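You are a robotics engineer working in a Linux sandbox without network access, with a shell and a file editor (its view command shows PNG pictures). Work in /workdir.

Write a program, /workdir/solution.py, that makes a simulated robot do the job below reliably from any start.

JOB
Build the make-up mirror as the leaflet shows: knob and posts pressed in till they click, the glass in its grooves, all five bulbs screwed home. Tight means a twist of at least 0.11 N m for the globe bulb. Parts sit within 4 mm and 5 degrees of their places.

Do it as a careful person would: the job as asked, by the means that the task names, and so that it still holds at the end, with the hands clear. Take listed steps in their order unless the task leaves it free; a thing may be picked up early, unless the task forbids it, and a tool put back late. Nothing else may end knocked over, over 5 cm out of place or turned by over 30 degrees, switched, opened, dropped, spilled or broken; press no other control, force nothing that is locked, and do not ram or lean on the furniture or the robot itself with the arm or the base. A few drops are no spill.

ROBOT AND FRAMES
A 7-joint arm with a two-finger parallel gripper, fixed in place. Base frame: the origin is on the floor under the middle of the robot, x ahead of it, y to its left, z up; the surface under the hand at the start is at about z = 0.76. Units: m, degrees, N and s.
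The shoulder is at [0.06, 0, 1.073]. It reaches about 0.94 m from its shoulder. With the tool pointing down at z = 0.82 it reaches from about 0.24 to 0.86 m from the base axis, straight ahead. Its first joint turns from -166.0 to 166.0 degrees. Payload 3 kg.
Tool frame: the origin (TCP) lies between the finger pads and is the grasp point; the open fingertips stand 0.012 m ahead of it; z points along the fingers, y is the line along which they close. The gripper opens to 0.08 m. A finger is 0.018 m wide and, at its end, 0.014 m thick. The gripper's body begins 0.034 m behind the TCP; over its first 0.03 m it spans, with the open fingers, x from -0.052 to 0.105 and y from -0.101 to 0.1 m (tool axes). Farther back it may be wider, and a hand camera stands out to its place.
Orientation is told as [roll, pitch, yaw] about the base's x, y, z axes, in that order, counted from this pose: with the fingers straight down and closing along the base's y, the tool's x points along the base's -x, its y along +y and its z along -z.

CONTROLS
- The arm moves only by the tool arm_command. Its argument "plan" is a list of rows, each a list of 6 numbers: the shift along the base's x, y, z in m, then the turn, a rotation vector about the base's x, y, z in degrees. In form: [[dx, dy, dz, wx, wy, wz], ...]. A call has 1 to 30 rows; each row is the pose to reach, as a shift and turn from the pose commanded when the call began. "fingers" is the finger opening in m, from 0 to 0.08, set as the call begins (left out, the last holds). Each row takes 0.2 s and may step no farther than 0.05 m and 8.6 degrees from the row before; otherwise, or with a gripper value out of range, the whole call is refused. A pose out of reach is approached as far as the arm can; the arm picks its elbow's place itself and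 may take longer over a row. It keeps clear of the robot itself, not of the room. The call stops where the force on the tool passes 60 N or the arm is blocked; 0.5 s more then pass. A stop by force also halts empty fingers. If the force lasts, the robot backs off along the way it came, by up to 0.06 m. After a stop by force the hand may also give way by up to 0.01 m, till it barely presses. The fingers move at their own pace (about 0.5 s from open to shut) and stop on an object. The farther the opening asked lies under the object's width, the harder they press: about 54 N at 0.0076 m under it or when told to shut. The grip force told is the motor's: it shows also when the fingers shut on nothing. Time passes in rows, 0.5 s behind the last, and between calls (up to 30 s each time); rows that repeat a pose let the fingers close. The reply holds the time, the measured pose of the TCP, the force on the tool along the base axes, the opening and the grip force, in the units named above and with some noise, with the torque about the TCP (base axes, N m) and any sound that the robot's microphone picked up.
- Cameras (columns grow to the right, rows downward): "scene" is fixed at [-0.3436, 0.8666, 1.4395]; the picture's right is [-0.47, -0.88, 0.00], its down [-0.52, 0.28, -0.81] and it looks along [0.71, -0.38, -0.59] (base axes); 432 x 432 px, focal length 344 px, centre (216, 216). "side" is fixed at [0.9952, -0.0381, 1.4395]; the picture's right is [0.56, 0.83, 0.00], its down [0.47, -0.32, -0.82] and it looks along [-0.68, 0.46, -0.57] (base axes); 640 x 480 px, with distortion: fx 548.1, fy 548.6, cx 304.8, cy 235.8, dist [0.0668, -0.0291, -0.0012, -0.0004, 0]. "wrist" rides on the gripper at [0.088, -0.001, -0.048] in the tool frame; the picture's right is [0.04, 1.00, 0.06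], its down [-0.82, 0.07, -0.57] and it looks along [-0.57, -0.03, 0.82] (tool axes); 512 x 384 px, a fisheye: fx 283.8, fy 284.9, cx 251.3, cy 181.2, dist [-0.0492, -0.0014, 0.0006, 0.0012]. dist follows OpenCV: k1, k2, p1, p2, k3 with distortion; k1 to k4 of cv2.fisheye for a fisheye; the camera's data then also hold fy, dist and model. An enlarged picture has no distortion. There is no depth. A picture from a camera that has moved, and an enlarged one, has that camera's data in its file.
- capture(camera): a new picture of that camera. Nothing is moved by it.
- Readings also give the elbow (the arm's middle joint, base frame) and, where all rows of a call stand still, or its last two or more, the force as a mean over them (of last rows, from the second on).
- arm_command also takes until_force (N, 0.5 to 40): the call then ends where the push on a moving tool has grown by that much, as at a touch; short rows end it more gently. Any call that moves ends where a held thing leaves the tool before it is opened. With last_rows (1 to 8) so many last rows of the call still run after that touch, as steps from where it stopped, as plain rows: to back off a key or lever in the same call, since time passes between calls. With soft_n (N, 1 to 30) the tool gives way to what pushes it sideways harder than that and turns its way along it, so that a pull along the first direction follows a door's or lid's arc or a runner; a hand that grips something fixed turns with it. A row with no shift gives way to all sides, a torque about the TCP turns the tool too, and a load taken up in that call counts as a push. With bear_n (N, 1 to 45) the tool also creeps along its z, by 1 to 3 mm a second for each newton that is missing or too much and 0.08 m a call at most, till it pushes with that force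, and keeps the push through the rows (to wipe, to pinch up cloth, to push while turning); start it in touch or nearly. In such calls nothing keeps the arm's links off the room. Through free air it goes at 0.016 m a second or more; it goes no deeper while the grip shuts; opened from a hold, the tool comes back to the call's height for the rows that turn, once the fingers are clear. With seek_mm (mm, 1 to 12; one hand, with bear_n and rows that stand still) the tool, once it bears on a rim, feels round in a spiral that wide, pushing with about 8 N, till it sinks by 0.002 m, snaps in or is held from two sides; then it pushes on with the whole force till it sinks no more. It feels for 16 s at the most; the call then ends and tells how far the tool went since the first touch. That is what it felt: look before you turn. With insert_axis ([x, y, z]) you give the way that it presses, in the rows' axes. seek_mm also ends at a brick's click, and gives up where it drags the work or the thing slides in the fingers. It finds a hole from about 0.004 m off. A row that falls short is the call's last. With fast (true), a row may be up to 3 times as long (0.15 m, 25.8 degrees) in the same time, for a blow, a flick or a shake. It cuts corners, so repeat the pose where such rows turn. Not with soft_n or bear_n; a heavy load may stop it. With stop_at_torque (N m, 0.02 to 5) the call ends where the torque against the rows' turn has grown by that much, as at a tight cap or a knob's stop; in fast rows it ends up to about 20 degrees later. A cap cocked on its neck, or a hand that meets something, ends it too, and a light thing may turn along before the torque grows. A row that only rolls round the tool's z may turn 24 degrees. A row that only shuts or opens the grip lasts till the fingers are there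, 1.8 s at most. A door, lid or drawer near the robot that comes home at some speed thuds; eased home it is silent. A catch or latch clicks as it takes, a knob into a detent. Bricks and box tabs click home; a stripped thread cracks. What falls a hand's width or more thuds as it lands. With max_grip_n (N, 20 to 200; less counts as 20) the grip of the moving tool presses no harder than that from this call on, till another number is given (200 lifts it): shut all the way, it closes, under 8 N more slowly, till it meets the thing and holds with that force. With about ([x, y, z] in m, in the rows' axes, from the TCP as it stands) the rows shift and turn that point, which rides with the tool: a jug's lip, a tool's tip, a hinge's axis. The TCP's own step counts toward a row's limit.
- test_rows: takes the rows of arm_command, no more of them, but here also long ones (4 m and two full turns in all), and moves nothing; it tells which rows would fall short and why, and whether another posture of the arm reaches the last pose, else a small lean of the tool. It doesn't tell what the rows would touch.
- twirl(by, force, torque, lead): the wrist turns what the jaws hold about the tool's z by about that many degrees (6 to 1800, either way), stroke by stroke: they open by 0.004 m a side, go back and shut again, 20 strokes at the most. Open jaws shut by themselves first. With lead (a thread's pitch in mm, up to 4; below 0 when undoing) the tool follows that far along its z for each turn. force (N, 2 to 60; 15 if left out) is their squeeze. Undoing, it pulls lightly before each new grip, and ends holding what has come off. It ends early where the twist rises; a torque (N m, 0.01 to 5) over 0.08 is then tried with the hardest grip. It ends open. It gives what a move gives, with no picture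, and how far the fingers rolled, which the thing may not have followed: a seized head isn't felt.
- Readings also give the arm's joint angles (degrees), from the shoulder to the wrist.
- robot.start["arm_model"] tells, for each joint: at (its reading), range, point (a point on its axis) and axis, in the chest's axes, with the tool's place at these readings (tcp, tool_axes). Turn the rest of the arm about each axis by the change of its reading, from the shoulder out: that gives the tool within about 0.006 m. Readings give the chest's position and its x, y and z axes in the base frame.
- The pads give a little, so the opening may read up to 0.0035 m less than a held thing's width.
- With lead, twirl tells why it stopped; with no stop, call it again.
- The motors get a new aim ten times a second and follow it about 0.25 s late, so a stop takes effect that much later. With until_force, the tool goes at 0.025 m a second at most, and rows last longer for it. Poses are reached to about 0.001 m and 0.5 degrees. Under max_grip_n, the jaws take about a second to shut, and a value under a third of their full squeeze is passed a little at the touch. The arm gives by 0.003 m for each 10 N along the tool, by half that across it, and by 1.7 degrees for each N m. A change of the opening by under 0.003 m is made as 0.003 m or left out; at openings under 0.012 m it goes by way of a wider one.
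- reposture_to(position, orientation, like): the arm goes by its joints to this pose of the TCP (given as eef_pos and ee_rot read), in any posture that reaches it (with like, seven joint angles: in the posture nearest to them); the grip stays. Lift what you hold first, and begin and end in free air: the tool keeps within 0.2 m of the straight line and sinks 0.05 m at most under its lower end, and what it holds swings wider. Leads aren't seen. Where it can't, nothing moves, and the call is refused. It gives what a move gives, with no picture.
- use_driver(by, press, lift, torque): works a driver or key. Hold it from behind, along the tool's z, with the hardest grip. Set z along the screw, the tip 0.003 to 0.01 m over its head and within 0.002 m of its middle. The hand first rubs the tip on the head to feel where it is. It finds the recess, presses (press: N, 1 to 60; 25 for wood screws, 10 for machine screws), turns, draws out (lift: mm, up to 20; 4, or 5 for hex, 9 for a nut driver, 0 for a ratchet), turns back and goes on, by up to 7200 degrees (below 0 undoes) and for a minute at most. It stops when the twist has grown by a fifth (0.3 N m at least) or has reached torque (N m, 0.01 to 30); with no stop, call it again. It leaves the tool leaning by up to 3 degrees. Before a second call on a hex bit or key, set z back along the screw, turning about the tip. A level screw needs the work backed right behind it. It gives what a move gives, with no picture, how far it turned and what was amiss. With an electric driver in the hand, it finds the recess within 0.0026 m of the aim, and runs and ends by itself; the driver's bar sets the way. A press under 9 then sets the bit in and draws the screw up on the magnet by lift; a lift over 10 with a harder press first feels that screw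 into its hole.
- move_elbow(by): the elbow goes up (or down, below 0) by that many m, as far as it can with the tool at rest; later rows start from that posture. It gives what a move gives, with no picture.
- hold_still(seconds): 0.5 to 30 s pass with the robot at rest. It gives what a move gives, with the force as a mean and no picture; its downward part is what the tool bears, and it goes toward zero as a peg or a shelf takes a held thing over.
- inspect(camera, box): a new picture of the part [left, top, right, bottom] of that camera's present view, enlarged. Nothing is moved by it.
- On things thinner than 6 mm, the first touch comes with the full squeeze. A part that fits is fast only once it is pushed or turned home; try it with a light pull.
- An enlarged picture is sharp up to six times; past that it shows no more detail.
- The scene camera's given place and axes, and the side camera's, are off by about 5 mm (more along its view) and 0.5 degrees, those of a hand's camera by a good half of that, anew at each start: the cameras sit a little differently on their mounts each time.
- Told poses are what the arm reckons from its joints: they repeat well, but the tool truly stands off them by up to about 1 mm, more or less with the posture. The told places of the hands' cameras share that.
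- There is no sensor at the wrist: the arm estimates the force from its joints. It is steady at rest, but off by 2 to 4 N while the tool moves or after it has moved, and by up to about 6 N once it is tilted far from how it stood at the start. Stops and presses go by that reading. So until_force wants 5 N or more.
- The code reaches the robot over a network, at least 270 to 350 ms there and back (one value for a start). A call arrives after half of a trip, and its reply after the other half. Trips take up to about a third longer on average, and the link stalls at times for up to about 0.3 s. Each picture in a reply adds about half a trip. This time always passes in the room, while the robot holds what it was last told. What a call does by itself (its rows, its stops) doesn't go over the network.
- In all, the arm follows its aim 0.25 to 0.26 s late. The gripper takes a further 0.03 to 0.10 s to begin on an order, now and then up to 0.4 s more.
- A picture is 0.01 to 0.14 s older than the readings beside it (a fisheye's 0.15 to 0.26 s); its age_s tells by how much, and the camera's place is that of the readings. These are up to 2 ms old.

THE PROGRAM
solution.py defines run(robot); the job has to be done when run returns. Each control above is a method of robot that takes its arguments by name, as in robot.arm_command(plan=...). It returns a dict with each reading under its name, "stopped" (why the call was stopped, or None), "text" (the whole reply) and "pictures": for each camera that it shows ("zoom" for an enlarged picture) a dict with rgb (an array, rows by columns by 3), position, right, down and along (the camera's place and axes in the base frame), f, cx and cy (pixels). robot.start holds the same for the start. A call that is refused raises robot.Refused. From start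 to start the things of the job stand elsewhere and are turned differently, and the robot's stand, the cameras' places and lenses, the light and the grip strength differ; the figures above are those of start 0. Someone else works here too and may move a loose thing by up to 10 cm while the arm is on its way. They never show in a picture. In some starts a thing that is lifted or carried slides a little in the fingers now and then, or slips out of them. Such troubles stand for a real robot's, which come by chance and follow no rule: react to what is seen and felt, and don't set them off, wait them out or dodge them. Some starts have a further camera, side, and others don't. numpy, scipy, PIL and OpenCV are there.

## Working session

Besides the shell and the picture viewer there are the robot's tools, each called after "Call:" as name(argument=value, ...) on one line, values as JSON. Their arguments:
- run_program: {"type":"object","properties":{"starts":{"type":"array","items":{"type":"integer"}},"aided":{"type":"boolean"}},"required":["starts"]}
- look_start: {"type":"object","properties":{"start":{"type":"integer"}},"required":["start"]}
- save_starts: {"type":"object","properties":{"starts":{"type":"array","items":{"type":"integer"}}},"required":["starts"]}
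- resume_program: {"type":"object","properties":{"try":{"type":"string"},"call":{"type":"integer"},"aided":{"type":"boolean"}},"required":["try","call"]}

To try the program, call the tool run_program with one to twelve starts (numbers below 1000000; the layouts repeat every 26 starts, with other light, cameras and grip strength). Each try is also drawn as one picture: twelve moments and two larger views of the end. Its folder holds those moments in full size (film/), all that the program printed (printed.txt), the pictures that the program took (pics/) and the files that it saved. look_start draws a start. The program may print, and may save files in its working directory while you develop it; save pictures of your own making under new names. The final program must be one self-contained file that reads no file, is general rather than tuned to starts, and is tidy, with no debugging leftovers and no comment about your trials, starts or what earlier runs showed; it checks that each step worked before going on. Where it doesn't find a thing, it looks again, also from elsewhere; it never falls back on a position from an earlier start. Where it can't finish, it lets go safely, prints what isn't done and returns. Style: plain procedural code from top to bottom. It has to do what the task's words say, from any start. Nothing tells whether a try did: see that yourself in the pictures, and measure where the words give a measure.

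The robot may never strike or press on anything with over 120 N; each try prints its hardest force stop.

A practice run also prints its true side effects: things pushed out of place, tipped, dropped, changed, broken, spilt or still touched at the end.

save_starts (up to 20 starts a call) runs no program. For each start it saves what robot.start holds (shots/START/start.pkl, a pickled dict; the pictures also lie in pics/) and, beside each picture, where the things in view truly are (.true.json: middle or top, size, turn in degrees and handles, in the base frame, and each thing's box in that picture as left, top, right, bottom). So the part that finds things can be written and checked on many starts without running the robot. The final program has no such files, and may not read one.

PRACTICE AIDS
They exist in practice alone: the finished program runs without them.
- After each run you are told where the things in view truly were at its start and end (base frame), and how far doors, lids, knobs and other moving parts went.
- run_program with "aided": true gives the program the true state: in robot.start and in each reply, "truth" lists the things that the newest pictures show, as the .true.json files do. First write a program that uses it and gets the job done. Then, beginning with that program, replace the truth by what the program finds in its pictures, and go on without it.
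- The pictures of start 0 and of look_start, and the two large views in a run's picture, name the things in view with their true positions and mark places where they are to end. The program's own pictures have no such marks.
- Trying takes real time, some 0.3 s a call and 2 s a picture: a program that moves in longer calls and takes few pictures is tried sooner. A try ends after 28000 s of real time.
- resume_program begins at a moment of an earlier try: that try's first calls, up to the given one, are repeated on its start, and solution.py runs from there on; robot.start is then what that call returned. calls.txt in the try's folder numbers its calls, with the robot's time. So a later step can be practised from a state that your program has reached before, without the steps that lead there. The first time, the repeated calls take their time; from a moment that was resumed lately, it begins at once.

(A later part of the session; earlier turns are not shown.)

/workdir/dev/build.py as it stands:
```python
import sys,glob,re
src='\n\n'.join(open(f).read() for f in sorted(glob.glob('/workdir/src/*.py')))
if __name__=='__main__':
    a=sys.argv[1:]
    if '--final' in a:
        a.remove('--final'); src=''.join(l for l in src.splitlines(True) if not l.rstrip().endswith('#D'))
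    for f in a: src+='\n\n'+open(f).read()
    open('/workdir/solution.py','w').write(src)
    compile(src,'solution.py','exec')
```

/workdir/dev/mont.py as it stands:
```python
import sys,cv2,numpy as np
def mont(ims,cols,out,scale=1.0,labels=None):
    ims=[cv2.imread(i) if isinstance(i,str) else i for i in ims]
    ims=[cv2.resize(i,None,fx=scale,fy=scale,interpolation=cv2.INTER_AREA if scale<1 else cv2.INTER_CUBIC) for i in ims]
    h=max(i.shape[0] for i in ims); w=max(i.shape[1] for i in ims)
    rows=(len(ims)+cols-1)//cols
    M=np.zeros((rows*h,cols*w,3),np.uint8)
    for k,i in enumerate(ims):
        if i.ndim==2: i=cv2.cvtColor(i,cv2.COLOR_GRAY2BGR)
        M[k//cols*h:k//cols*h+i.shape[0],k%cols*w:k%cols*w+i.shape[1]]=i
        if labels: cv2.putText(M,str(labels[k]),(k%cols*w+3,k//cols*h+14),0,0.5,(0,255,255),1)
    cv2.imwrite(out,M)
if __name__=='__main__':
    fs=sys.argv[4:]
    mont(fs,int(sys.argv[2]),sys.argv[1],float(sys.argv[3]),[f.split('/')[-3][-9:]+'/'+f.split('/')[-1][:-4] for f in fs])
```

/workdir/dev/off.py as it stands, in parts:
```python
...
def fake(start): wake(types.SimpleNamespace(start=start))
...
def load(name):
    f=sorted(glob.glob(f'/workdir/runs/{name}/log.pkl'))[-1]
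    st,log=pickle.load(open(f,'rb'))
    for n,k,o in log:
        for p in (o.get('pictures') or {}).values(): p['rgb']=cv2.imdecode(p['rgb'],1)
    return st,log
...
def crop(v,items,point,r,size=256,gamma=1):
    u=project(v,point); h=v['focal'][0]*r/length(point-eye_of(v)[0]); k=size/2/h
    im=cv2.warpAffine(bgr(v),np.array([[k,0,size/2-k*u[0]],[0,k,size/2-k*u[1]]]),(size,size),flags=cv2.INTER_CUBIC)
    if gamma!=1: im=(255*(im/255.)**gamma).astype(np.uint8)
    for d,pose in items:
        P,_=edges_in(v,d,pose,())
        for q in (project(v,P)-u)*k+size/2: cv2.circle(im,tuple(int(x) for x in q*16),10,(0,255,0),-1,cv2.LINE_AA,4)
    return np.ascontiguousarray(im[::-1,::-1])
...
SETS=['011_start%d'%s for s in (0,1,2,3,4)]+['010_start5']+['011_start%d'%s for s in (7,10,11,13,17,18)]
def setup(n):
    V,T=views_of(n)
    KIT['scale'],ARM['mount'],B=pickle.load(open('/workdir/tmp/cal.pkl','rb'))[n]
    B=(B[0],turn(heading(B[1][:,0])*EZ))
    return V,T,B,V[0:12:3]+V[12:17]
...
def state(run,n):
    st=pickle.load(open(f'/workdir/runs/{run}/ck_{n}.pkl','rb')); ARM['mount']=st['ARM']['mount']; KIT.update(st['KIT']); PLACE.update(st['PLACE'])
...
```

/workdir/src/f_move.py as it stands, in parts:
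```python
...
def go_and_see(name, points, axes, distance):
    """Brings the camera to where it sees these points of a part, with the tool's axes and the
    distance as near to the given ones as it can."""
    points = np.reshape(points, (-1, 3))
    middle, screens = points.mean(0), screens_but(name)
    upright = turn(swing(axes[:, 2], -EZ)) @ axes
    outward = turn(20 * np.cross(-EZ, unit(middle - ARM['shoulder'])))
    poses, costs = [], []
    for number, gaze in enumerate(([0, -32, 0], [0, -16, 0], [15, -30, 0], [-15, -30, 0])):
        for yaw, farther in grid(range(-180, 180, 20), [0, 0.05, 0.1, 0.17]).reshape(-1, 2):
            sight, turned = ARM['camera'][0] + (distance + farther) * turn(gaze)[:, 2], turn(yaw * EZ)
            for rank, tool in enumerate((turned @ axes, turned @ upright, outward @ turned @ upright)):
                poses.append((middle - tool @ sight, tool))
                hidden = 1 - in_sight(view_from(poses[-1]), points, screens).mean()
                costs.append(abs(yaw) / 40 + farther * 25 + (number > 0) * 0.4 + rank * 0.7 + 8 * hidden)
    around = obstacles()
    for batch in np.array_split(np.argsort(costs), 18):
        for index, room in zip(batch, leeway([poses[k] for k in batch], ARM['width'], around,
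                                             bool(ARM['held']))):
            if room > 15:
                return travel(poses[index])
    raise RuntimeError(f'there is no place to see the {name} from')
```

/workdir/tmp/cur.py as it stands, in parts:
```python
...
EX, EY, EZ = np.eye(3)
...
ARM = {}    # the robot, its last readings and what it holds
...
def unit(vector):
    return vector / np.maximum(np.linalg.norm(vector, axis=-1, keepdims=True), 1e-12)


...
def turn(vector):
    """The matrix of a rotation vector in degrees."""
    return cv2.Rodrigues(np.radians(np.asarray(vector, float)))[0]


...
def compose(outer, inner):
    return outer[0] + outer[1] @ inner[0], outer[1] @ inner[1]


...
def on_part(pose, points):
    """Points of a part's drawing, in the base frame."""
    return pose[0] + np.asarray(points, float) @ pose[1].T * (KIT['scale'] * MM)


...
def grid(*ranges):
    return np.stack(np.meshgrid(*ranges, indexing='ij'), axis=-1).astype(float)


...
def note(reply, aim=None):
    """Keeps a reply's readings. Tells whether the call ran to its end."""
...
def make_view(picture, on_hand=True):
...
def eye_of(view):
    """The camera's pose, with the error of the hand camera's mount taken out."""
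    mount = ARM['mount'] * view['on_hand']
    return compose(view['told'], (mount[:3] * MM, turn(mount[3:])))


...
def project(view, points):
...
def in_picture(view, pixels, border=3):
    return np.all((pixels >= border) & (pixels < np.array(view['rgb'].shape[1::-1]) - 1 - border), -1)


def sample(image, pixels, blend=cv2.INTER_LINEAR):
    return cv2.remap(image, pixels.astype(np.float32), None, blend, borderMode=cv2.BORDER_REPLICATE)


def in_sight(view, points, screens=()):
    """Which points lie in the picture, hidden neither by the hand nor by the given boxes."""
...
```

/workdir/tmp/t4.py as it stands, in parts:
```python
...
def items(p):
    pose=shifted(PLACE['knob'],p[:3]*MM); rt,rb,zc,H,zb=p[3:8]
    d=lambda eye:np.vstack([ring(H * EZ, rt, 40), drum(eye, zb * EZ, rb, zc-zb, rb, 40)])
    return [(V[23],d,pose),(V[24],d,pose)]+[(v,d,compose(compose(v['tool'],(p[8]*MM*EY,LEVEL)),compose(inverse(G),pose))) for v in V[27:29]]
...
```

```bash
cd /workdir && cat dev/off.py dev/tail.py; ls runs/014_start0 | head -80; tail -20 runs/014_start0/printed.txt
```

```text
# offline helpers: exec this
import sys,pickle,glob,time,types
sys.path.insert(0,'/workdir/dev')
import build
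open('/workdir/tmp/cur.py','w').write(build.src)
exec(compile(build.src,'/workdir/tmp/cur.py','exec'))
from mont import mont
from lst import things
np.set_printoptions(precision=2,suppress=True,linewidth=200)
def fake(start): wake(types.SimpleNamespace(start=start))
def shot(s):
    st=pickle.load(open(f'/workdir/shots/{s}/start.pkl','rb')); fake(st); return st
def load(name):
    f=sorted(glob.glob(f'/workdir/runs/{name}/log.pkl'))[-1]
    st,log=pickle.load(open(f,'rb'))
    for n,k,o in log:
        for p in (o.get('pictures') or {}).values(): p['rgb']=cv2.imdecode(p['rgb'],1)
    return st,log
def views_of(name):
    """all views of a run, and the union of truths (first seen)"""
    st,log=load(name); fake(st); V=[]; T=list(st.get('truth',[]))
    for i,(n,k,o) in enumerate(log):
        if 'eef_pos' in o: note(o)
        for c,p in (o.get('pictures') or {}).items():
            v=make_view(p,k.get('camera')=='wrist'); v.update(call=i+1,tool=ARM['pose'],width=ARM['width'],truth=o.get('truth')); V.append(v)
        for t in o.get('truth') or []:
            if not any(t['name']==u['name'] and length(np.subtract(t.get('centre',0),u.get('centre',0)))<0.01 for u in T): T.append(t)
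    return V,T
bgr=lambda v:np.ascontiguousarray(v['rgb'][...,::-1])
def draw(v,items,scale=1,im=None,screens=()):
    if im is None: im=cv2.resize(bgr(v),None,fx=scale,fy=scale,interpolation=cv2.INTER_CUBIC)
    for d,pose in items:
        P,_=edges_in(v,d,pose,screens)
        for u in project(v,P): cv2.circle(im,tuple(int(x) for x in ((u+.5)*scale-.5)*16),10,(0,255,0),-1,cv2.LINE_AA,4)
    return im
def crop(v,items,point,r,size=256,gamma=1):
    u=project(v,point); h=v['focal'][0]*r/length(point-eye_of(v)[0]); k=size/2/h
    im=cv2.warpAffine(bgr(v),np.array([[k,0,size/2-k*u[0]],[0,k,size/2-k*u[1]]]),(size,size),flags=cv2.INTER_CUBIC)
    if gamma!=1: im=(255*(im/255.)**gamma).astype(np.uint8)
    for d,pose in items:
        P,_=edges_in(v,d,pose,())
        for q in (project(v,P)-u)*k+size/2: cv2.circle(im,tuple(int(x) for x in q*16),10,(0,255,0),-1,cv2.LINE_AA,4)
    return np.ascontiguousarray(im[::-1,::-1])
def tr(T,n): return [t for t in T if t['name'].endswith(n)]
def tpose(t): return np.array([*t['centre'][:2],t['foot_top_z'][0]]),turn(t['yaw']*EZ)
SETS=['011_start%d'%s for s in (0,1,2,3,4)]+['010_start5']+['011_start%d'%s for s in (7,10,11,13,17,18)]
def setup(n):
    V,T=views_of(n)
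    KIT['scale'],ARM['mount'],B=pickle.load(open('/workdir/tmp/cal.pkl','rb'))[n]
    B=(B[0],turn(heading(B[1][:,0])*EZ))
    return V,T,B,V[0:12:3]+V[12:17]
exec(open('/workdir/dev/rec.py').read())
def state(run,n):
    st=pickle.load(open(f'/workdir/runs/{run}/ck_{n}.pkl','rb')); ARM['mount']=st['ARM']['mount']; KIT.update(st['KIT']); PLACE.update(st['PLACE'])
def dimfit(items,p,sig,reaches=(1,.7,.5,.4,.3,.3)):
    """items(p) -> list of (view, drawing, pose); drawings must keep their point count for small changes"""
    p=np.array(p,float); p0=p.copy(); sig=np.array(sig,float)
    def pts(p,eyes=None):
        o=[];E=[]
        for k,(v,d,pose) in enumerate(items(p)):
            eye=eyes[k] if eyes else (eye_of(v)[0]-pose[0])@pose[1]/(KIT['scale']*MM); e=d(eye); E.append(eye)
            o.append((v,on_part(pose,e[:,:3]),e[:,3:]@pose[1].T))
        return o,E
    for r in reaches:
        A,E=pts(p); D=[pts(p+np.eye(len(p))[i]*sig[i]*1e-5,E)[0] for i in range(len(p))]; R=[]
        for k,(v,P,Wy) in enumerate(A):
            s=in_sight(v,P); sd,off,gr,cl=search_edges(v,P[s],Wy[s],r)
            R.append(np.c_[np.array([((d[k][1]-P)[s]*sd).sum(1)*1e8 for d in D]).T,off,cl/(.1+gr**2)])
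        R=np.vstack(R); J,off,cl=R[:,:-2],R[:,-2],R[:,-1]; d=np.zeros(len(p))
        for _ in range(6):
            e=J@d-off; w=cl/(1+(e/(.3*r))**2); d=np.linalg.solve(J.T*w@J+np.eye(len(p)),J.T*w@off-(p-p0)/sig)
        p=p+d*sig
    return p,np.sqrt((w*e*e).sum()/w.sum())
import pickle,sys,numpy as np
np.set_printoptions(precision=1,suppress=True,linewidth=200)
st,log=pickle.load(open(sys.argv[1]+'/log.pkl','rb'))
a=int(sys.argv[2]); b=int(sys.argv[3]) if len(sys.argv)>3 else None
for i,(n,k,o) in list(enumerate(log))[a:b]:
    k=dict(k); pl=k.pop('plan',None)
    if pl: k['rows']=len(pl); k['to']=np.array(pl[-1])*[1e3,1e3,1e3,1,1,1]
    s=' '.join('%s=%s'%x for x in k.items())
    if 'eef_pos' in o: print(i+1,n[:5],s,'| t%.0f'%o['time_s'],np.array(o['eef_pos'])*1e3,o['ee_rot'],'F',o['ft_force'],'w%.1f'%(o['width']*1e3),o['stopped'] or '',o.get('heard',''))
    else: print(i+1,n,s)
calls.txt
ck_168.pkl
ck_191.pkl
ck_202.pkl
f001_glass_86.jpg
f002_glass_87.jpg
f003_post1_87.jpg
f004_post2_78.jpg
f005_glass_89.jpg
f006_hover.jpg
f007_lowered.jpg
f008_glass_86.jpg
f009_rail_90.jpg
f010_rail_83.jpg
f011_post1_00.jpg
film
film.png
log.pkl
pics
printed.txt
solution.py
   locate rail (256.8 -142.6 0.3 | -0.0 0.0 0.1) change (-0.1 0.2 0.1 | -0.0 0.0 0.1) 0.93
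   grasp rail 2.9 (256.8 -142.6 14.8 | -0.0 0.0 0.1)
   locate rail (256.9 -142.2 -0.2 | -0.0 0.0 0.1) change (0.2 0.4 -0.5 | 0.0 0.0 0.1) 0.90
   gripped 39.8 off [0.15 0.13 0.12] [-0.4  1.1  2. ]
== rail held: call 202, t 366, real 92
    post 1 (88.8 21.0 7.3 | -0.1 0.1 0.7) 0.00
Traceback (most recent call last):
  File "solution.py", line 1301, in run
    fit_rail(); checkpoint('rail')
    ~~~~~~~~^^
  File "solution.py", line 1231, in fit_rail
    gap = lower_into(seat_on_posts(height))
                     ~~~~~~~~~~~~~^^^^^^^^
  File "solution.py", line 1204, in seat_on_posts
    raise RuntimeError('the mirror is not where it was')
RuntimeError: the mirror is not where it was
```

```bash
cd /workdir && cat dev/rec.py dev/resume.py dev/build.py; echo; python dev/tail.py runs/014_start0 -6; cat runs/014_start0/printed.txt | head -20
```

```text
# ---- dev recorder
import pickle as _pk, time as _time
class Rec:
    def __init__(s, robot):
        s.r = robot; s.start = robot.start; s.Refused = robot.Refused; s.log = []; s.t0=_time.time()
    def __getattr__(s, name):
        def call(**kw):
            try: out = getattr(s.r, name)(**kw)
            except s.Refused as e:
                s.log.append((name, kw, {'refused': str(e)})); raise
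            o = dict(out)
            if o.get('pictures'):
                o['pictures'] = {k: dict(p, rgb=cv2.imencode('.png', p['rgb'])[1]) for k, p in o['pictures'].items()}
            s.log.append((name, kw, o))
            return out
        return call
    def save(s):
        _pk.dump((s.start, s.log), open('log.pkl', 'wb'))
np.set_printoptions(precision=2, suppress=True, linewidth=200)
def loc(pose, ref=None):
    l = compose(inverse(ref or PLACE['base']), pose)
    return '(%.1f %.1f %.1f | %.1f %.1f %.1f)' % (*(l[0] * 1000 / KIT['scale']), *swing(EZ, l[1][:, 2])[:2], heading(levelled(l)[1][:, 0]))
def checkpoint(tag):
    r = ARM['robot']
    st = dict(ARM={k: v for k, v in ARM.items() if k != 'robot'}, KIT=dict(KIT), PLACE=dict(PLACE))
    st['ARM']['lens'] = dict(ARM['lens'], rgb=np.zeros((384, 512, 0), np.uint8), tone=None)
    n = sum('refused' not in o for _, _, o in r.log) + globals().get('CALL0', 0)
    _pk.dump(st, open('ck_%d.pkl' % n, 'wb'))
    t = [o['time_s'] for _, _, o in r.log if 'time_s' in o]
    print('== %s: call %d, t %.0f, real %.0f' % (tag, n, t[-1] if t else 0, _time.time() - r.t0))
SHOWN = [0]
def show(name, views, found):
    if not isinstance(ARM['robot'], Rec): return
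    ims = []
    for v in views[-3:]:
        im = np.ascontiguousarray(v['rgb'][..., ::-1])
        P, _ = edges_in(v, DRAWINGS[kind_of(name)], found[0], screens_but(name))
        for u in project(v, P): cv2.circle(im, tuple(int(x) for x in u * 16), 14, (0, 255, 0), -1, cv2.LINE_AA, 4)
        ims.append(cv2.resize(im, (512, 512))[::-1, ::-1])
    SHOWN[0] += 1
    cv2.imwrite('f%03d_%s_%02d.jpg' % (SHOWN[0], name.replace(' ', ''), found[1] * 100), np.hstack(ims))
def snap_shot(tag):
    if not globals().get('SNAP'): return
    p = compose(ARM['pose'], ARM['grip'])
    v = close_view(p[0], 0.05)
    SHOWN[0] += 1
    cv2.imwrite('f%03d_%s.jpg' % (SHOWN[0], tag), v['rgb'][::-1, ::-1, ::-1])
def resume(robot, blob):
    import base64, zlib
    st = _pk.loads(zlib.decompress(base64.b64decode(blob)))
    ARM.update(st['ARM'], robot=robot); KIT.update(st['KIT']); PLACE.update(st['PLACE'])
    if 'eef_pos' in robot.start: print('resumed; pose off', (np.array(robot.start['eef_pos']) - ARM['pose'][0]) * 1000)
# usage: python dev/resume.py runs/012_start0 CALL 'python statements'   -> builds solution.py
import sys,zlib,base64,os
d,n,code=sys.argv[1:4]
blob=base64.b64encode(zlib.compress(open(f'/workdir/{d}/ck_{n}.pkl','rb').read())).decode()
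body=''.join('        '+l+'\n' for l in code.split('\n'))
open('/workdir/tmp/x.py','w').write(f"SNAP=1\nCALL0={n}\nBLOB='{blob}'\ndef run(robot):\n    robot=Rec(robot)\n    resume(robot,BLOB)\n    try:\n{body}    finally:\n        robot.save()\n")
os.system('cd /workdir && python dev/build.py dev/rec.py tmp/x.py')
import sys,glob,re
src='\n\n'.join(open(f).read() for f in sorted(glob.glob('/workdir/src/*.py')))
if __name__=='__main__':
    a=sys.argv[1:]
    if '--final' in a:
        a.remove('--final'); src=''.join(l for l in src.splitlines(True) if not l.rstrip().endswith('#D'))
    for f in a: src+='\n\n'+open(f).read()
    open('/workdir/solution.py','w').write(src)
    compile(src,'solution.py','exec')

47 arm_c fingers=0.0 max_grip_n=200 rows=1 to=[0. 0. 0. 0. 0. 0.] | t363 [410.6 241.9 779.6] [0.1, -0.1, -46.7] F [-0.4, 1.1, 2.0] w39.8  
48 arm_c rows=7 to=[ 0.  0. 40.  0.  0.  0.] | t366 [410.7 242.  819.3] [0.1, -0.1, -46.7] F [-0.3, -0.2, -2.0] w39.8  
49 arm_c rows=20 to=[  0.7 143.2 207.2   0.    0.1  73.8] | t371 [ 411.1  384.8 1026.1] [0.0, -0.2, 26.8] F [0.8, -1.2, -0.6] w39.8  
50 arm_c rows=13 to=[  0.7 128.2  55.2   0.1   0.   66.1] | t374 [ 412.2  513.3 1082. ] [0.0, 0.3, 93.1] F [0.7, -2.1, -3.0] w39.8  
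51 inspect camera=wrist box=[225, 42, 303, 120]
52 inspect camera=wrist box=[222, 15, 310, 103]
resumed; pose off [0.1 0.1 0.1]
   grasp glass 1.8 (-268.2 -64.3 109.2 | -0.0 0.0 -82.4)
   locate glass (-266.6 -78.1 0.1 | -0.0 0.0 97.8) change (0.1 0.2 -0.2 | -0.0 0.0 0.2) 0.88
   grasp glass 1.8 (-268.5 -64.3 109.1 | -0.0 0.0 -82.2)
   locate glass (-266.6 -78.2 0.0 | -0.0 0.0 97.8) change (-0.0 -0.0 -0.1 | -0.0 0.0 -0.0) 0.91
   gripped 3.9 off [-0.15 -0.27  0.37] [ 0.7 -0.8 -0.2]
== glass held: call 168, t 306, real 22
    post 1 (88.8 21.0 7.3 | -0.1 0.1 0.7) 0.88
    post 2 (-91.2 20.3 8.0 | -0.1 0.2 0.2) 0.78
   in hand glass (-1.8 -0.1 -5.3 | -0.0 -0.0 -0.2) 0.90
   lowered glass miss [-0.1 -0.2  0. ] (-0.2 0.2 -3.0 | 0.1 -0.0 0.2) [ 0.7 -0.6  0. ] snap
   seated (-1.0 20.7 29.5 | 0.2 0.1 0.3) 0.8650045527034378
== glass: call 191, t 342, real 76
   grasp rail 3.0 (256.8 -142.8 14.7 | -0.0 0.0 0.0)
   locate rail (256.8 -142.6 0.3 | -0.0 0.0 0.1) change (-0.1 0.2 0.1 | -0.0 0.0 0.1) 0.93
   grasp rail 2.9 (256.8 -142.6 14.8 | -0.0 0.0 0.1)
   locate rail (256.9 -142.2 -0.2 | -0.0 0.0 0.1) change (0.2 0.4 -0.5 | 0.0 0.0 0.1) 0.90
   gripped 39.8 off [0.15 0.13 0.12] [-0.4  1.1  2. ]
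== rail held: call 202, t 366, real 92
    post 1 (88.8 21.0 7.3 | -0.1 0.1 0.7) 0.00
```

View /workdir/runs/014_start0/f011_post1_00.jpg

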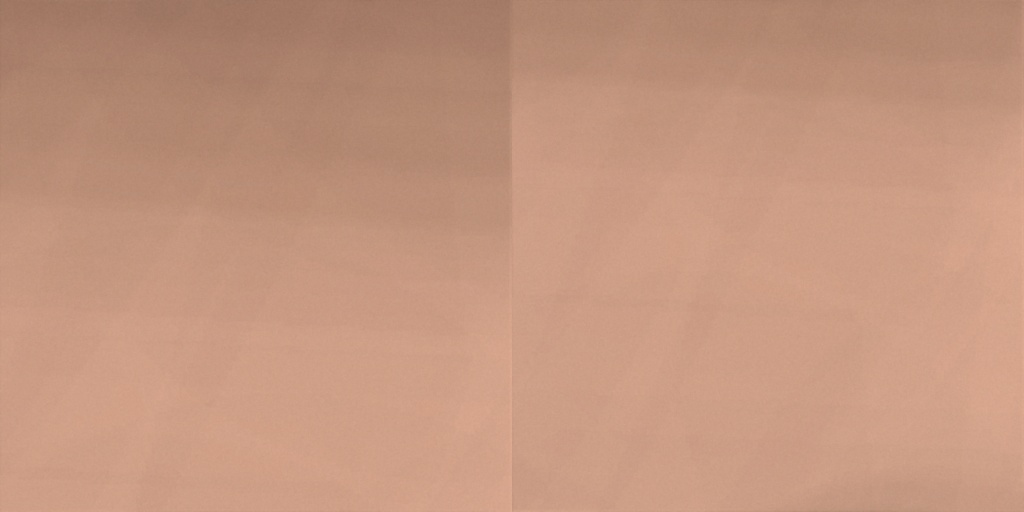

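View /workdir/runs/014_start0/film.png

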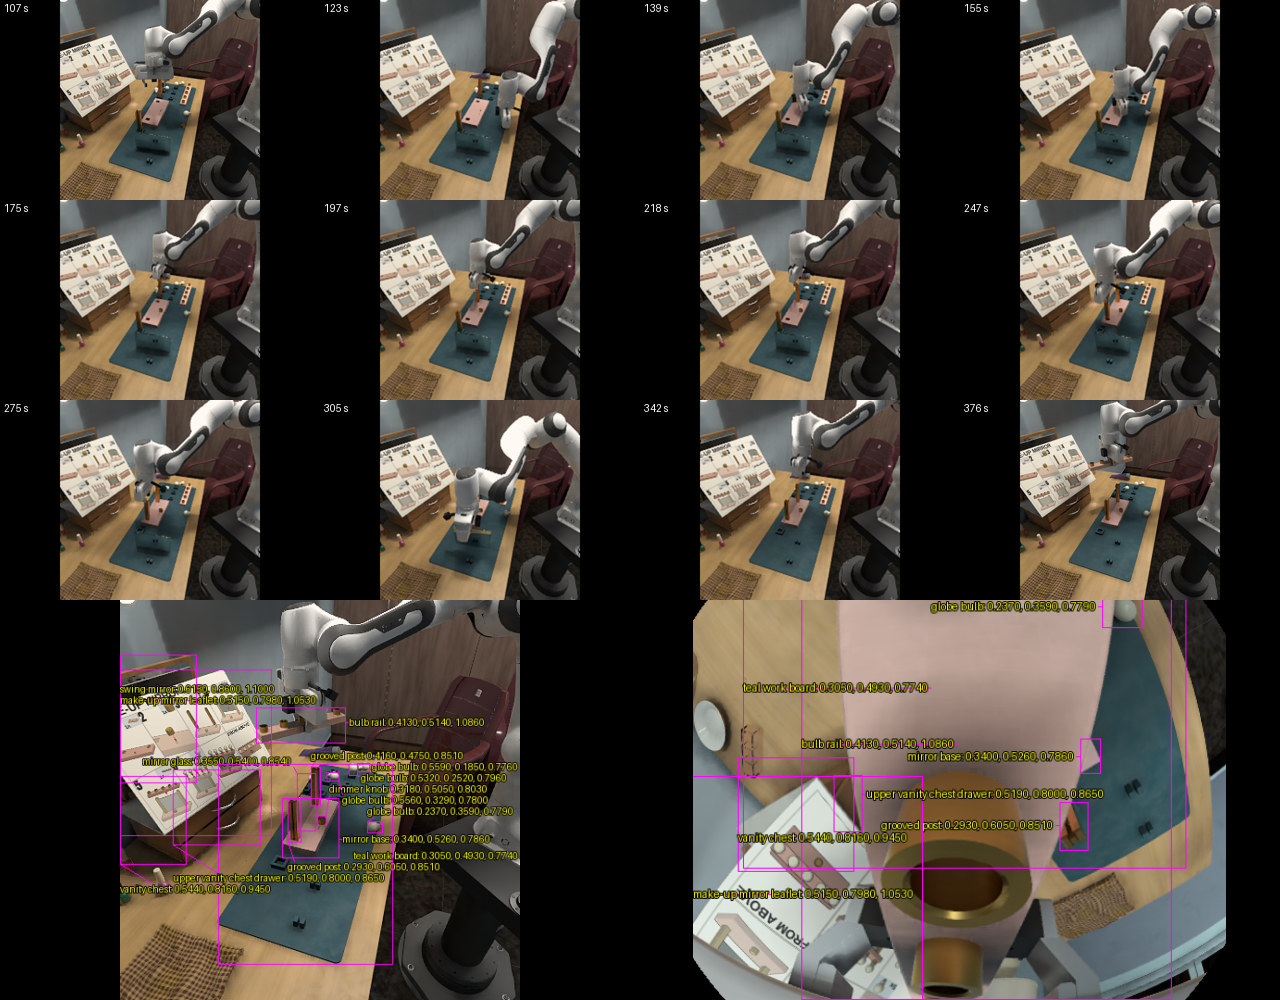

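```bash
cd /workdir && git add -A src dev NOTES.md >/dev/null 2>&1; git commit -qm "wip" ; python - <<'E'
import re
p='src/f_move.py'; s=open(p).read()
s=s.replace("for number, gaze in enumerate(([0, -32, 0], [0, -16, 0], [15, -30, 0], [-15, -30, 0])):","for number, gaze in enumerate([[0, -32, 0], [0, -16, 0], *([aside, -30, 0] for aside in (15, -15, 38, -38))]):")
open(p,'w').write(s)
E
python dev/resume.py runs/014_start0 202 "height = BASE[2] + POST[2] - HANDLING['post']['depth'] - HANDLING['rail']['depth']
ARM['heard'] = ''
gap = lower_into(seat_on_posts(height))
checkpoint('rail lowered')
creep(shifted(ARM['aim'], -0.008*EZ))
print('further', loc(compose(ARM['pose'], ARM['grip'])), ARM['heard'])
press(30)
let_go()
KIT['fitted'].add('rail')
go_and_see('rail', on_part(PLACE['rail'], SOCKETS), tool_axes(heading(PLACE['base'][1][:, 1])), 0.25)
check('rail')
checkpoint('rail')"
```

```text
bash: git: command not found
```

Call:
resume_program(try="014_start0", call=202, aided=true)

```text
start 0: the program ran to its end; ended at 412 s after 28 calls; force stops 0; side effects: none; picture: runs/015_start0/film.png
truly, at the start (base frame, m): mirror base middle [0.34, 0.526, 0.786], turned -47.0 degrees; mirror glass middle [0.101, 0.667, 0.826], turned 51.0 degrees; bulb rail middle [0.412, 0.242, 0.784], turned -47.0 degrees; dimmer knob middle [0.164, 0.441, 0.775], turned 81.0 degrees; grooved post middle [0.243, 0.675, 0.843], turned -41.0 degrees; grooved post middle [0.483, 0.421, 0.843], turned 133.0 degrees; globe bulb middle [0.532, 0.252, 0.796], turned 168.0 degrees; globe bulb middle [0.559, 0.185, 0.776], turned 77.0 degrees; globe bulb middle [0.237, 0.359, 0.779], turned -91.0 degrees; globe bulb middle [0.556, 0.329, 0.779], turned 99.0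 degrees; globe bulb middle [0.557, 0.414, 0.779], turned 153.0 degrees; face wash tube cap middle [0.692, 0.23, 0.792], turned 132.0 degrees; teal work board middle [0.305, 0.493, 0.774], turned -47.0 degrees; face wash tube middle [0.753, 0.284, 0.776], turned 132.0 degrees
truly, at the end (base frame, m): mirror base middle [0.34, 0.526, 0.786], turned -47.0 degrees; mirror glass middle [0.355, 0.54, 0.854], turned -46.0 degrees; bulb rail middle [0.354, 0.541, 0.935], turned 134.0 degrees; dimmer knob middle [0.318, 0.505, 0.803], turned 96.0 degrees; grooved post middle [0.293, 0.605, 0.851], turned -47.0 degrees; grooved post middle [0.416, 0.475, 0.851], turned 134.0 degrees; globe bulb middle [0.532, 0.252, 0.796], turned 168.0 degrees; globe bulb middle [0.559, 0.185, 0.776], turned 77.0 degrees; globe bulb middle [0.237, 0.359, 0.779], turned -91.0 degrees; globe bulb middle [0.556, 0.329, 0.779], turned 99.0 degrees; globe bulb middle [0.557, 0.414, 0.779], turned 153.0 degrees; teal work board middle [0.305, 0.493, 0.774], turned -47.0 degrees; make-up mirror leaflet middle [0.515, 0.798, 1.053], turned -58.0 degrees; upper vanity chest drawer middle [0.519, 0.8, 0.865], slid to 0.0 (shut 0.0, open 0.15)
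truly, parts that move: upper vanity chest drawer slides from 0 (shut) to 150 (open) mm: 0 at the start, 0 to 0 on the way, 0 at the end; lower vanity chest drawer slides from 0 (shut) to 150 (open) mm: 0 at the start, 0 to 0 on the way, 0 at the end
resumed; pose off [ 0.   0.2 -0.2]
    post 1 (89.1 21.2 7.4 | -0.0 0.3 1.1) 0.80
    post 2 (-90.3 20.5 8.0 | 0.0 0.2 0.2) 0.72
   in hand rail (0.5 0.5 0.6 | -0.0 -0.0 -0.0) 0.89
   lowered rail miss [0.43 0.25 0.  ] (0.1 0.2 0.7 | 0.1 -0.0 0.1) [ 0.9 -1.2  0.4] 
== rail lowered: call 217, t 390, real 37
further (-0.0 20.6 151.9 | -0.1 0.0 -179.6) 
   pressed [0.4 0.5 0. ] [-0.7 -5.7 32.6] 
   seated (-0.6 20.6 151.9 | -0.2 0.1 -179.7) 0.8684868275685933
== rail: call 230, t 411, real 68
```

```bash
cd /workdir && ls runs/015_start0; python dev/tail.py runs/015_start0 8 26; python dev/mont.py tmp/m.png 2 1 runs/015_start0/f*hover.jpg runs/015_start0/f*lowered.jpg; mkdir -p bak; cp -r src bak/src_1
```

```text
calls.txt
ck_217.pkl
ck_230.pkl
f001_post1_79.jpg
f002_post2_72.jpg
f003_rail_89.jpg
f004_hover.jpg
f005_lowered.jpg
f006_rail_86.jpg
film
film.png
log.pkl
pics
printed.txt
solution.py
9 inspect camera=wrist box=[84, 42, 424, 382]
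10 arm_c rows=1 to=[ 0.5  0.2 -5.5 -0.  -0.   0. ] | t384 [354.3 539.8 951.8] [0.2, -0.1, 133.6] F [0.1, -0.2, -1.4] w39.8  
11 arm_c until_force=6 rows=2 to=[-0. -0. -7.  0. -0. -0.] | t385 [354.6 539.9 945.1] [0.2, -0.2, 133.6] F [0.3, 0.6, -1.1] w39.8  
12 inspect camera=wrist box=[128, 140, 372, 384]
13 arm_c until_force=6 rows=5 to=[-0.4 -0.2 -8.1 -0.  -0.  -0. ] | t388 [353.7 539.6 936.7] [0.2, -0.2, 133.6] F [1.1, -0.4, -1.5] w39.8  
14 arm_c until_force=6 rows=3 to=[ 0.   0.  -9.8  0.   0.   0. ] | t390 [353.9 539.6 930.6] [0.2, -0.1, 133.6] F [0.9, -1.2, 0.4] w39.8 stopped in row 3: the force on the tool changed by as much as was asked; the commanded pose now lies on the row's line, as far along as the tool got 
15 inspect camera=wrist box=[128, 140, 372, 384]
16 arm_c until_force=6 rows=3 to=[ 0.  0. -8.  0.  0.  0.] | t392 [353.9 539.6 930.6] [0.2, -0.1, 133.6] F [0.9, -1.2, 0.9] w39.8 stopped in row 3: the force on the tool changed by as much as was asked; the commanded pose now lies on the row's line, as far along as the tool got 
17 arm_c rows=3 to=[ 0.  0. -3.  0.  0.  0.] | t393 [354.  539.7 930.6] [0.2, -0.1, 133.6] F [0.5, -1.8, 4.3] w39.8  
18 arm_c rows=3 to=[-0.1 -0.1 -3.   0.   0.   0. ] | t394 [353.9 539.6 930.6] [0.0, -0.1, 133.6] F [0.8, -0.9, 9.4] w39.8  
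19 arm_c rows=3 to=[ 0.   0.  -3.  -0.1  0.1  0. ] | t396 [354.  539.8 930.6] [0.0, -0.1, 133.6] F [-0.3, -3.4, 17.2] w39.8  
20 arm_c rows=3 to=[-0.1 -0.2 -3.  -0.1  0.1  0. ] | t398 [354.2 539.9 930.6] [0.3, -0.1, 133.6] F [-0.9, -5.6, 23.5] w39.8  
21 arm_c rows=3 to=[-0.3 -0.3 -3.   0.1 -0.1 -0. ] | t399 [354.2 540.  930.6] [0.2, -0.1, 133.6] F [-0.1, -4.3, 26.7] w39.8  
22 arm_c rows=3 to=[-0.3 -0.4 -3.   0.   0.   0. ] | t400 [354.3 540.1 930.6] [0.2, -0.1, 133.6] F [-0.7, -5.7, 32.6] w39.8  
23 arm_c rows=2 to=[ 1.1  1.4 15.   0.2 -0.2 -0. ] | t402 [354.2 539.9 930.6] [0.0, -0.1, 133.6] F [1.4, -1.2, 5.5] w39.8  
24 arm_c fingers=0.05159321924162782 max_grip_n=200 rows=1 to=[0. 0. 0. 0. 0. 0.] | t404 [354.1 539.9 930.6] [0.0, -0.1, 133.6] F [1.3, -0.9, 0.1] w51.7  
25 arm_c rows=6 to=[ 0.1 -0.  45.   0.   0.   0. ] | t406 [353.6 539.7 972.4] [0.0, -0.1, 133.6] F [1.1, -1.3, -1.6] w51.7  
26 arm_c rows=17 to=[-33.6 -28.3 145.8  -0.1   0.  -90.4] | t411 [ 320.8  512.  1118.2] [0.0, 0.0, 43.3] F [1.9, -0.6, -0.8] w51.7  
```

View /workdir/runs/015_start0/film.png

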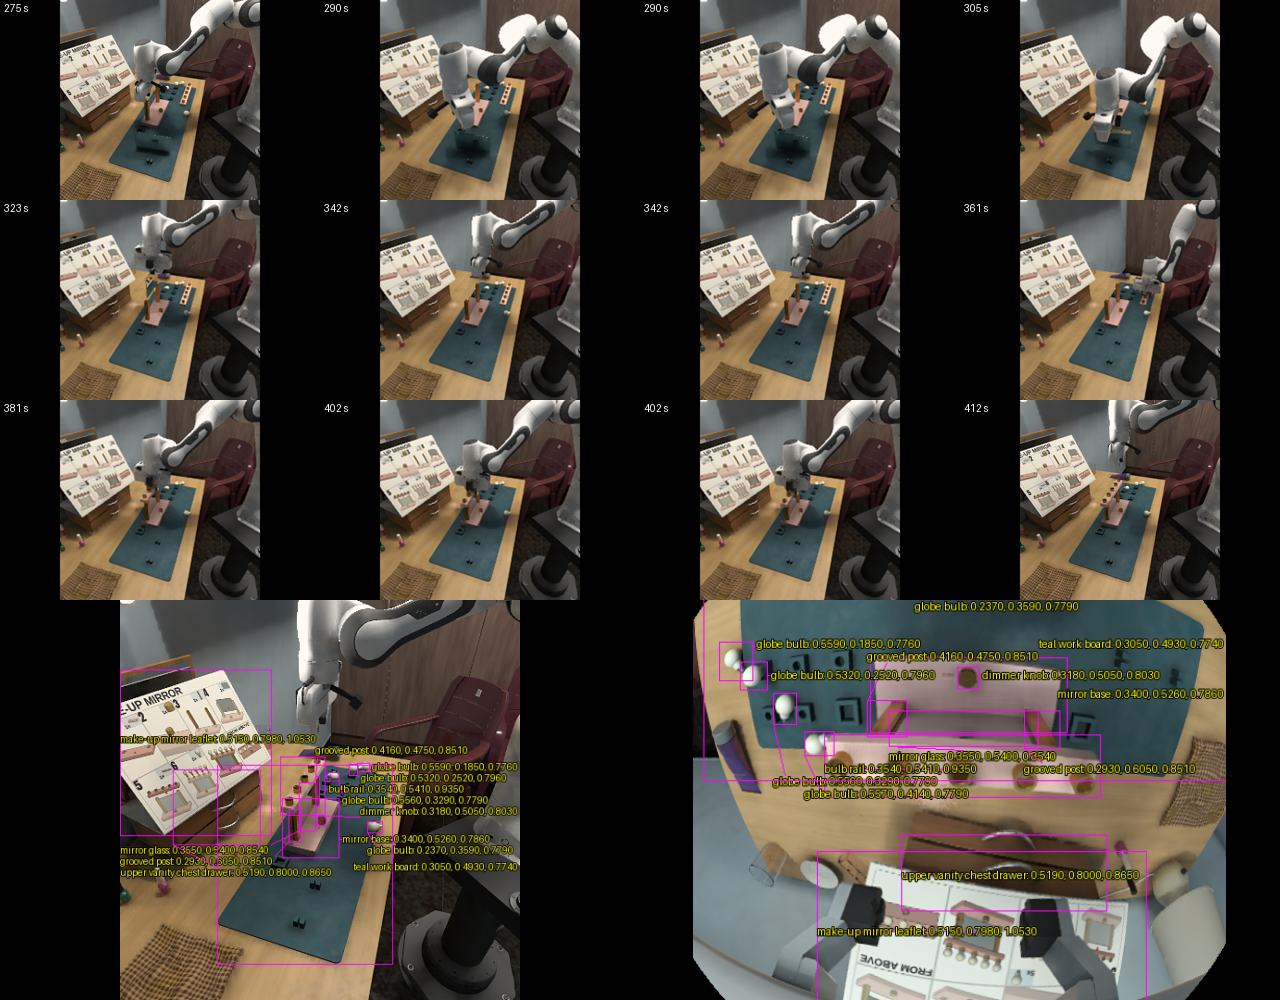

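View /workdir/runs/014_start0/f005_glass_89.jpg

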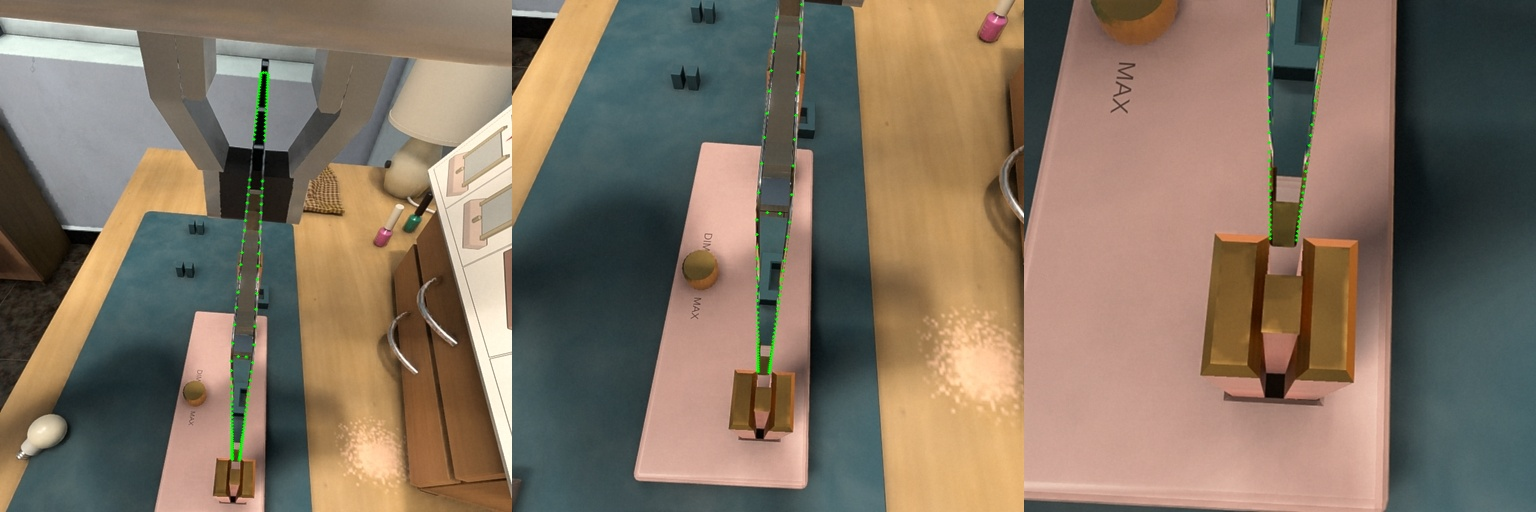

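```bash
cd /workdir && python dev/tail.py runs/014_start0 20 34; ls tmp | head -50; ls runs/002_start0/pics runs/003_start0/pics | head -60
```

```text
21 arm_c rows=3 to=[ 33.3  54.8 -28.4   0.   -0.    0.2] | t318 [ 362.4  530.7 1052.8] [0.0, 0.0, 133.3] F [0.4, -1.3, -1.6] w3.9  
22 inspect camera=wrist box=[80, 44, 420, 384]
23 inspect camera=wrist box=[129, 7, 392, 270]
24 inspect camera=wrist box=[213, 0, 320, 107]
25 arm_c rows=1 to=[ 1.4 -1.3  0.5  0.1 -0.   0.2] | t321 [ 364.   529.8 1053.9] [0.0, 0.0, 133.3] F [0.1, -0.5, -2.3] w3.9  
26 arm_c until_force=6 rows=2 to=[-0.1 -0.1 -7.   0.  -0.   0.1] | t323 [ 363.8  529.3 1046.7] [0.0, 0.0, 133.3] F [-0.1, -0.4, -1.4] w3.9  
27 inspect camera=wrist box=[186, 103, 331, 248]
28 arm_c until_force=6 rows=4 to=[ 0.1  0.1 -8.   0.  -0.   0.1] | t325 [ 363.5  529.5 1038.9] [0.0, 0.0, 133.3] F [-0.5, -0.6, -0.8] w3.9  
29 arm_c until_force=6 rows=20 to=[  0.    0.  -78.6   0.    0.    0. ] | t330 [363.5 530.1 960.7] [-0.2, -0.1, 133.7] F [1.5, -1.1, -0.5] w3.9  
30 arm_c until_force=6 rows=14 to=[  0.1  -0.2 -55.2  -0.    0.   -0.1] | t334 [363.7 529.6 905.2] [-0.2, 0.0, 133.7] F [0.7, -0.6, 0.0] w3.9  
31 inspect camera=wrist box=[186, 103, 331, 248]
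32 arm_c fingers=0.023789779171742673 max_grip_n=200 rows=1 to=[0. 0. 0. 0. 0. 0.] | t336 [363.8 529.7 905.5] [-0.2, -0.1, 133.7] F [0.7, -0.8, 1.6] w23.7  
33 arm_c rows=6 to=[-0.1 -0.1 45.   0.   0.   0. ] | t338 [363.7 529.4 950.4] [-0.2, -0.1, 133.6] F [0.2, -0.8, -0.2] w23.7  
34 arm_c rows=17 to=[-52.2 -24.4 102.7  -0.1   0.2 -90.4] | t342 [ 311.6  504.3 1052.9] [-0.2, -0.1, 43.1] F [0.6, 0.3, -0.8] w23.7  
a.png
b.png
cal.pkl
cal0.pkl
cur.py
m.png
o0
o1
t1.py
t2.py
t3.py
t4.py
x.py
runs/002_start0/pics:
000_scene.json
000_scene.png
000_side.json
000_side.png
000_wrist.json
000_wrist.png
001_zoom.json
001_zoom.png
002_zoom.json
002_zoom.png
003_zoom.json
003_zoom.png
004_zoom.json
004_zoom.png

runs/003_start0/pics:
000_scene.json
000_scene.png
000_side.json
000_side.png
000_wrist.json
000_wrist.png
002_wrist.json
002_wrist.png
003_zoom.json
003_zoom.png
004_zoom.json
004_zoom.png
005_zoom.json
005_zoom.png
006_zoom.json
006_zoom.png
008_zoom.json
008_zoom.png
010_wrist.json
010_wrist.png
012_wrist.json
012_wrist.png
014_zoom.json
014_zoom.png
015_zoom.json
015_zoom.png
```

```bash
cd /workdir
cat > tmp/t5.py <<'E'
exec(open('/workdir/dev/off.py').read())
def views2(name):
    st,log=load(name); fake(pickle.load(open('/workdir/shots/0/start.pkl','rb'))); V=[]
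    for i,(n,k,o) in enumerate(log):
        if 'eef_pos' in o: note(o)
        for c,p in (o.get('pictures') or {}).items():
            v=make_view(p,k.get('camera')=='wrist'); v.update(call=i+1,tool=ARM['pose'],width=ARM['width'],truth=o.get('truth')); V.append(v)
    return V
V=views2('014_start0'); state('014_start0',168)
grip=pickle.load(open('/workdir/runs/014_start0/ck_168.pkl','rb'))['ARM']['grip']
vs=[v for v in V if v['call'] in (22,23,24)]
pose=compose(vs[0]['tool'],grip)
print(grip[0]*1000, [ (t['centre'],t.get('foot_top_z')) for t in vs[0]['truth'] if 'glass' in t['name']], pose[0])
side=np.sign((eye_of(vs[0])[0]-pose[0])@pose[1][:,0])
it=[(glass_edges,pose)]
ims=[crop(vs[1],it,on_part(pose,[side*83,0,120]),0.005,500),crop(vs[0],it,on_part(pose,[-side*80,0,120]),0.012,500),crop(vs[2],it,on_part(pose,[side*85,0,5]),0.008,500)]
cv2.imwrite('/workdir/tmp/a.png',np.hstack(ims))
E
python tmp/t5.py; python dev/mont.py tmp/m.png 2 1 runs/002_start0/pics/00[1-4]_zoom.png
```

```text
[-13.66   0.16 109.08] [([0.354, 0.541, 1.005], [0.945, 1.065])] [0.35 0.54 0.94]
```

View /workdir/tmp/a.png

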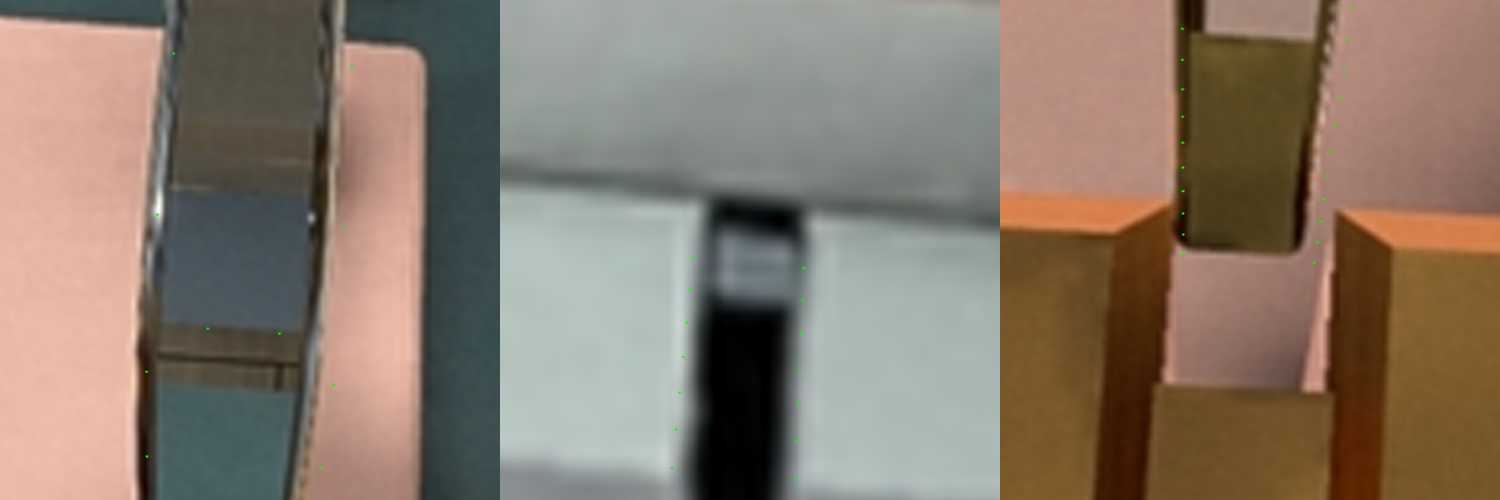

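View /workdir/tmp/m.png

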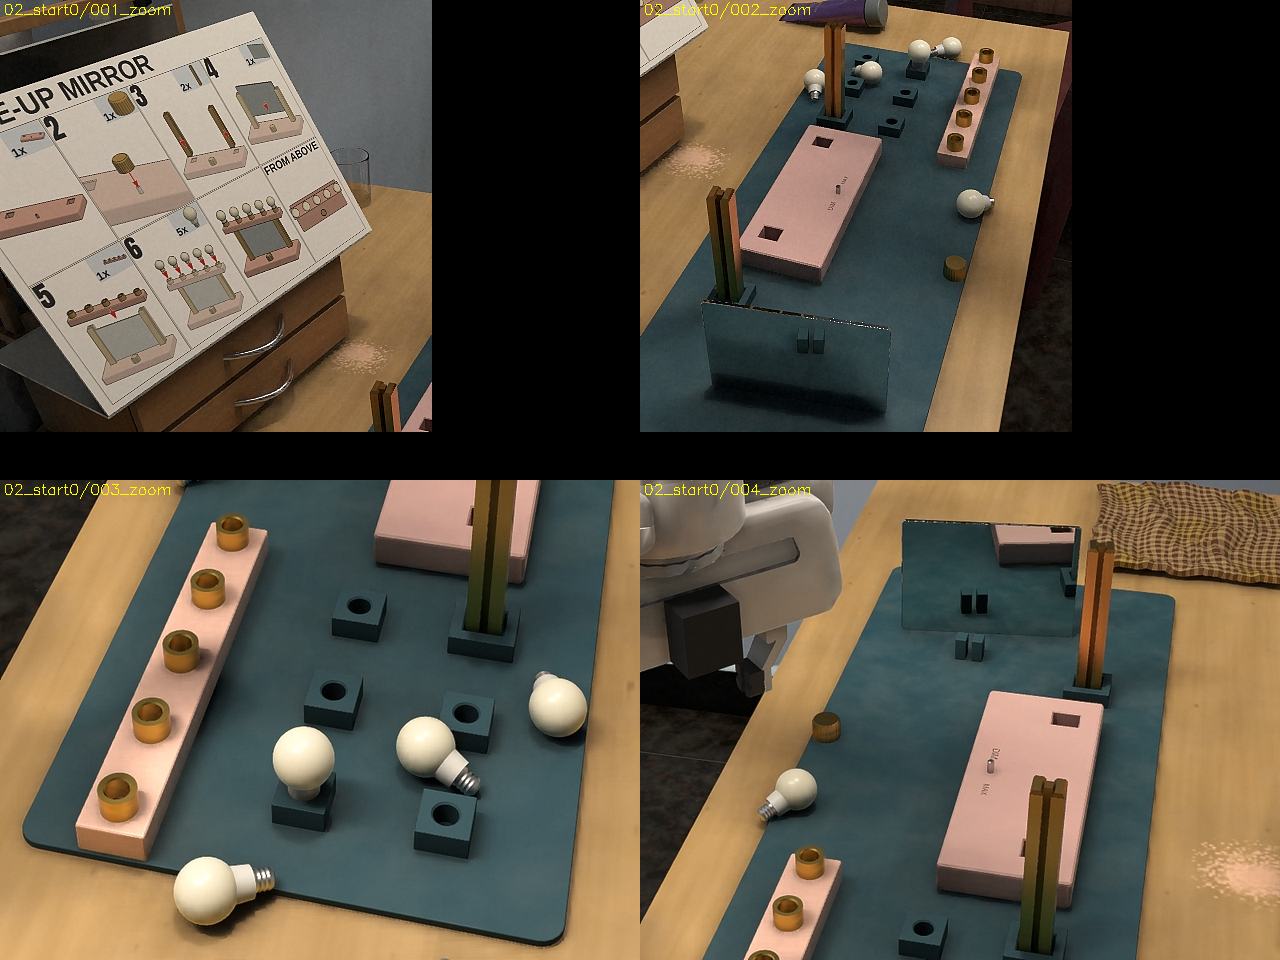

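```bash
cd /workdir && ls shots; cat > tmp/t6.py <<'E'
exec(open('/workdir/dev/off.py').read())
ims=[]
for n in SETS:
    V,T,B,W=setup(n)
    L=[t for t in T if 'leaflet' in t['name']][0]
    c=np.array(L['centre']); R=turn(L['yaw']*EZ)
    if R[:,1]@B[1][:,1]<0: R=R@turn(180*EZ)
    up=unit(R@np.array([0,193,266.])); rt=R[:,0]
    G=grid(np.linspace(.17,-.17,250),np.linspace(-.22,.22,330)); P=c+G[...,:1]*up+G[...,1:]*rt
    best=max([v for v in V if v['model']=='fisheye'],key=lambda v:in_sight(v,P[::10,::10]).mean())
    im=sample(best['rgb'],project(best,P))*in_picture(best,project(best,P))[...,None]
    im=np.ascontiguousarray(im[...,::-1]).astype(np.uint8); cv2.putText(im,n[4:],(2,245),0,.5,(0,0,255)); ims.append(im)
cv2.imwrite('/workdir/tmp/a.png',np.vstack([np.hstack(ims[k:k+4]) for k in (0,4,8)]))
E
python tmp/t6.py
```

```text
0
1
10
11
12
13
14
15
16
17
18
2
3
4
5
6
7
8
9
```

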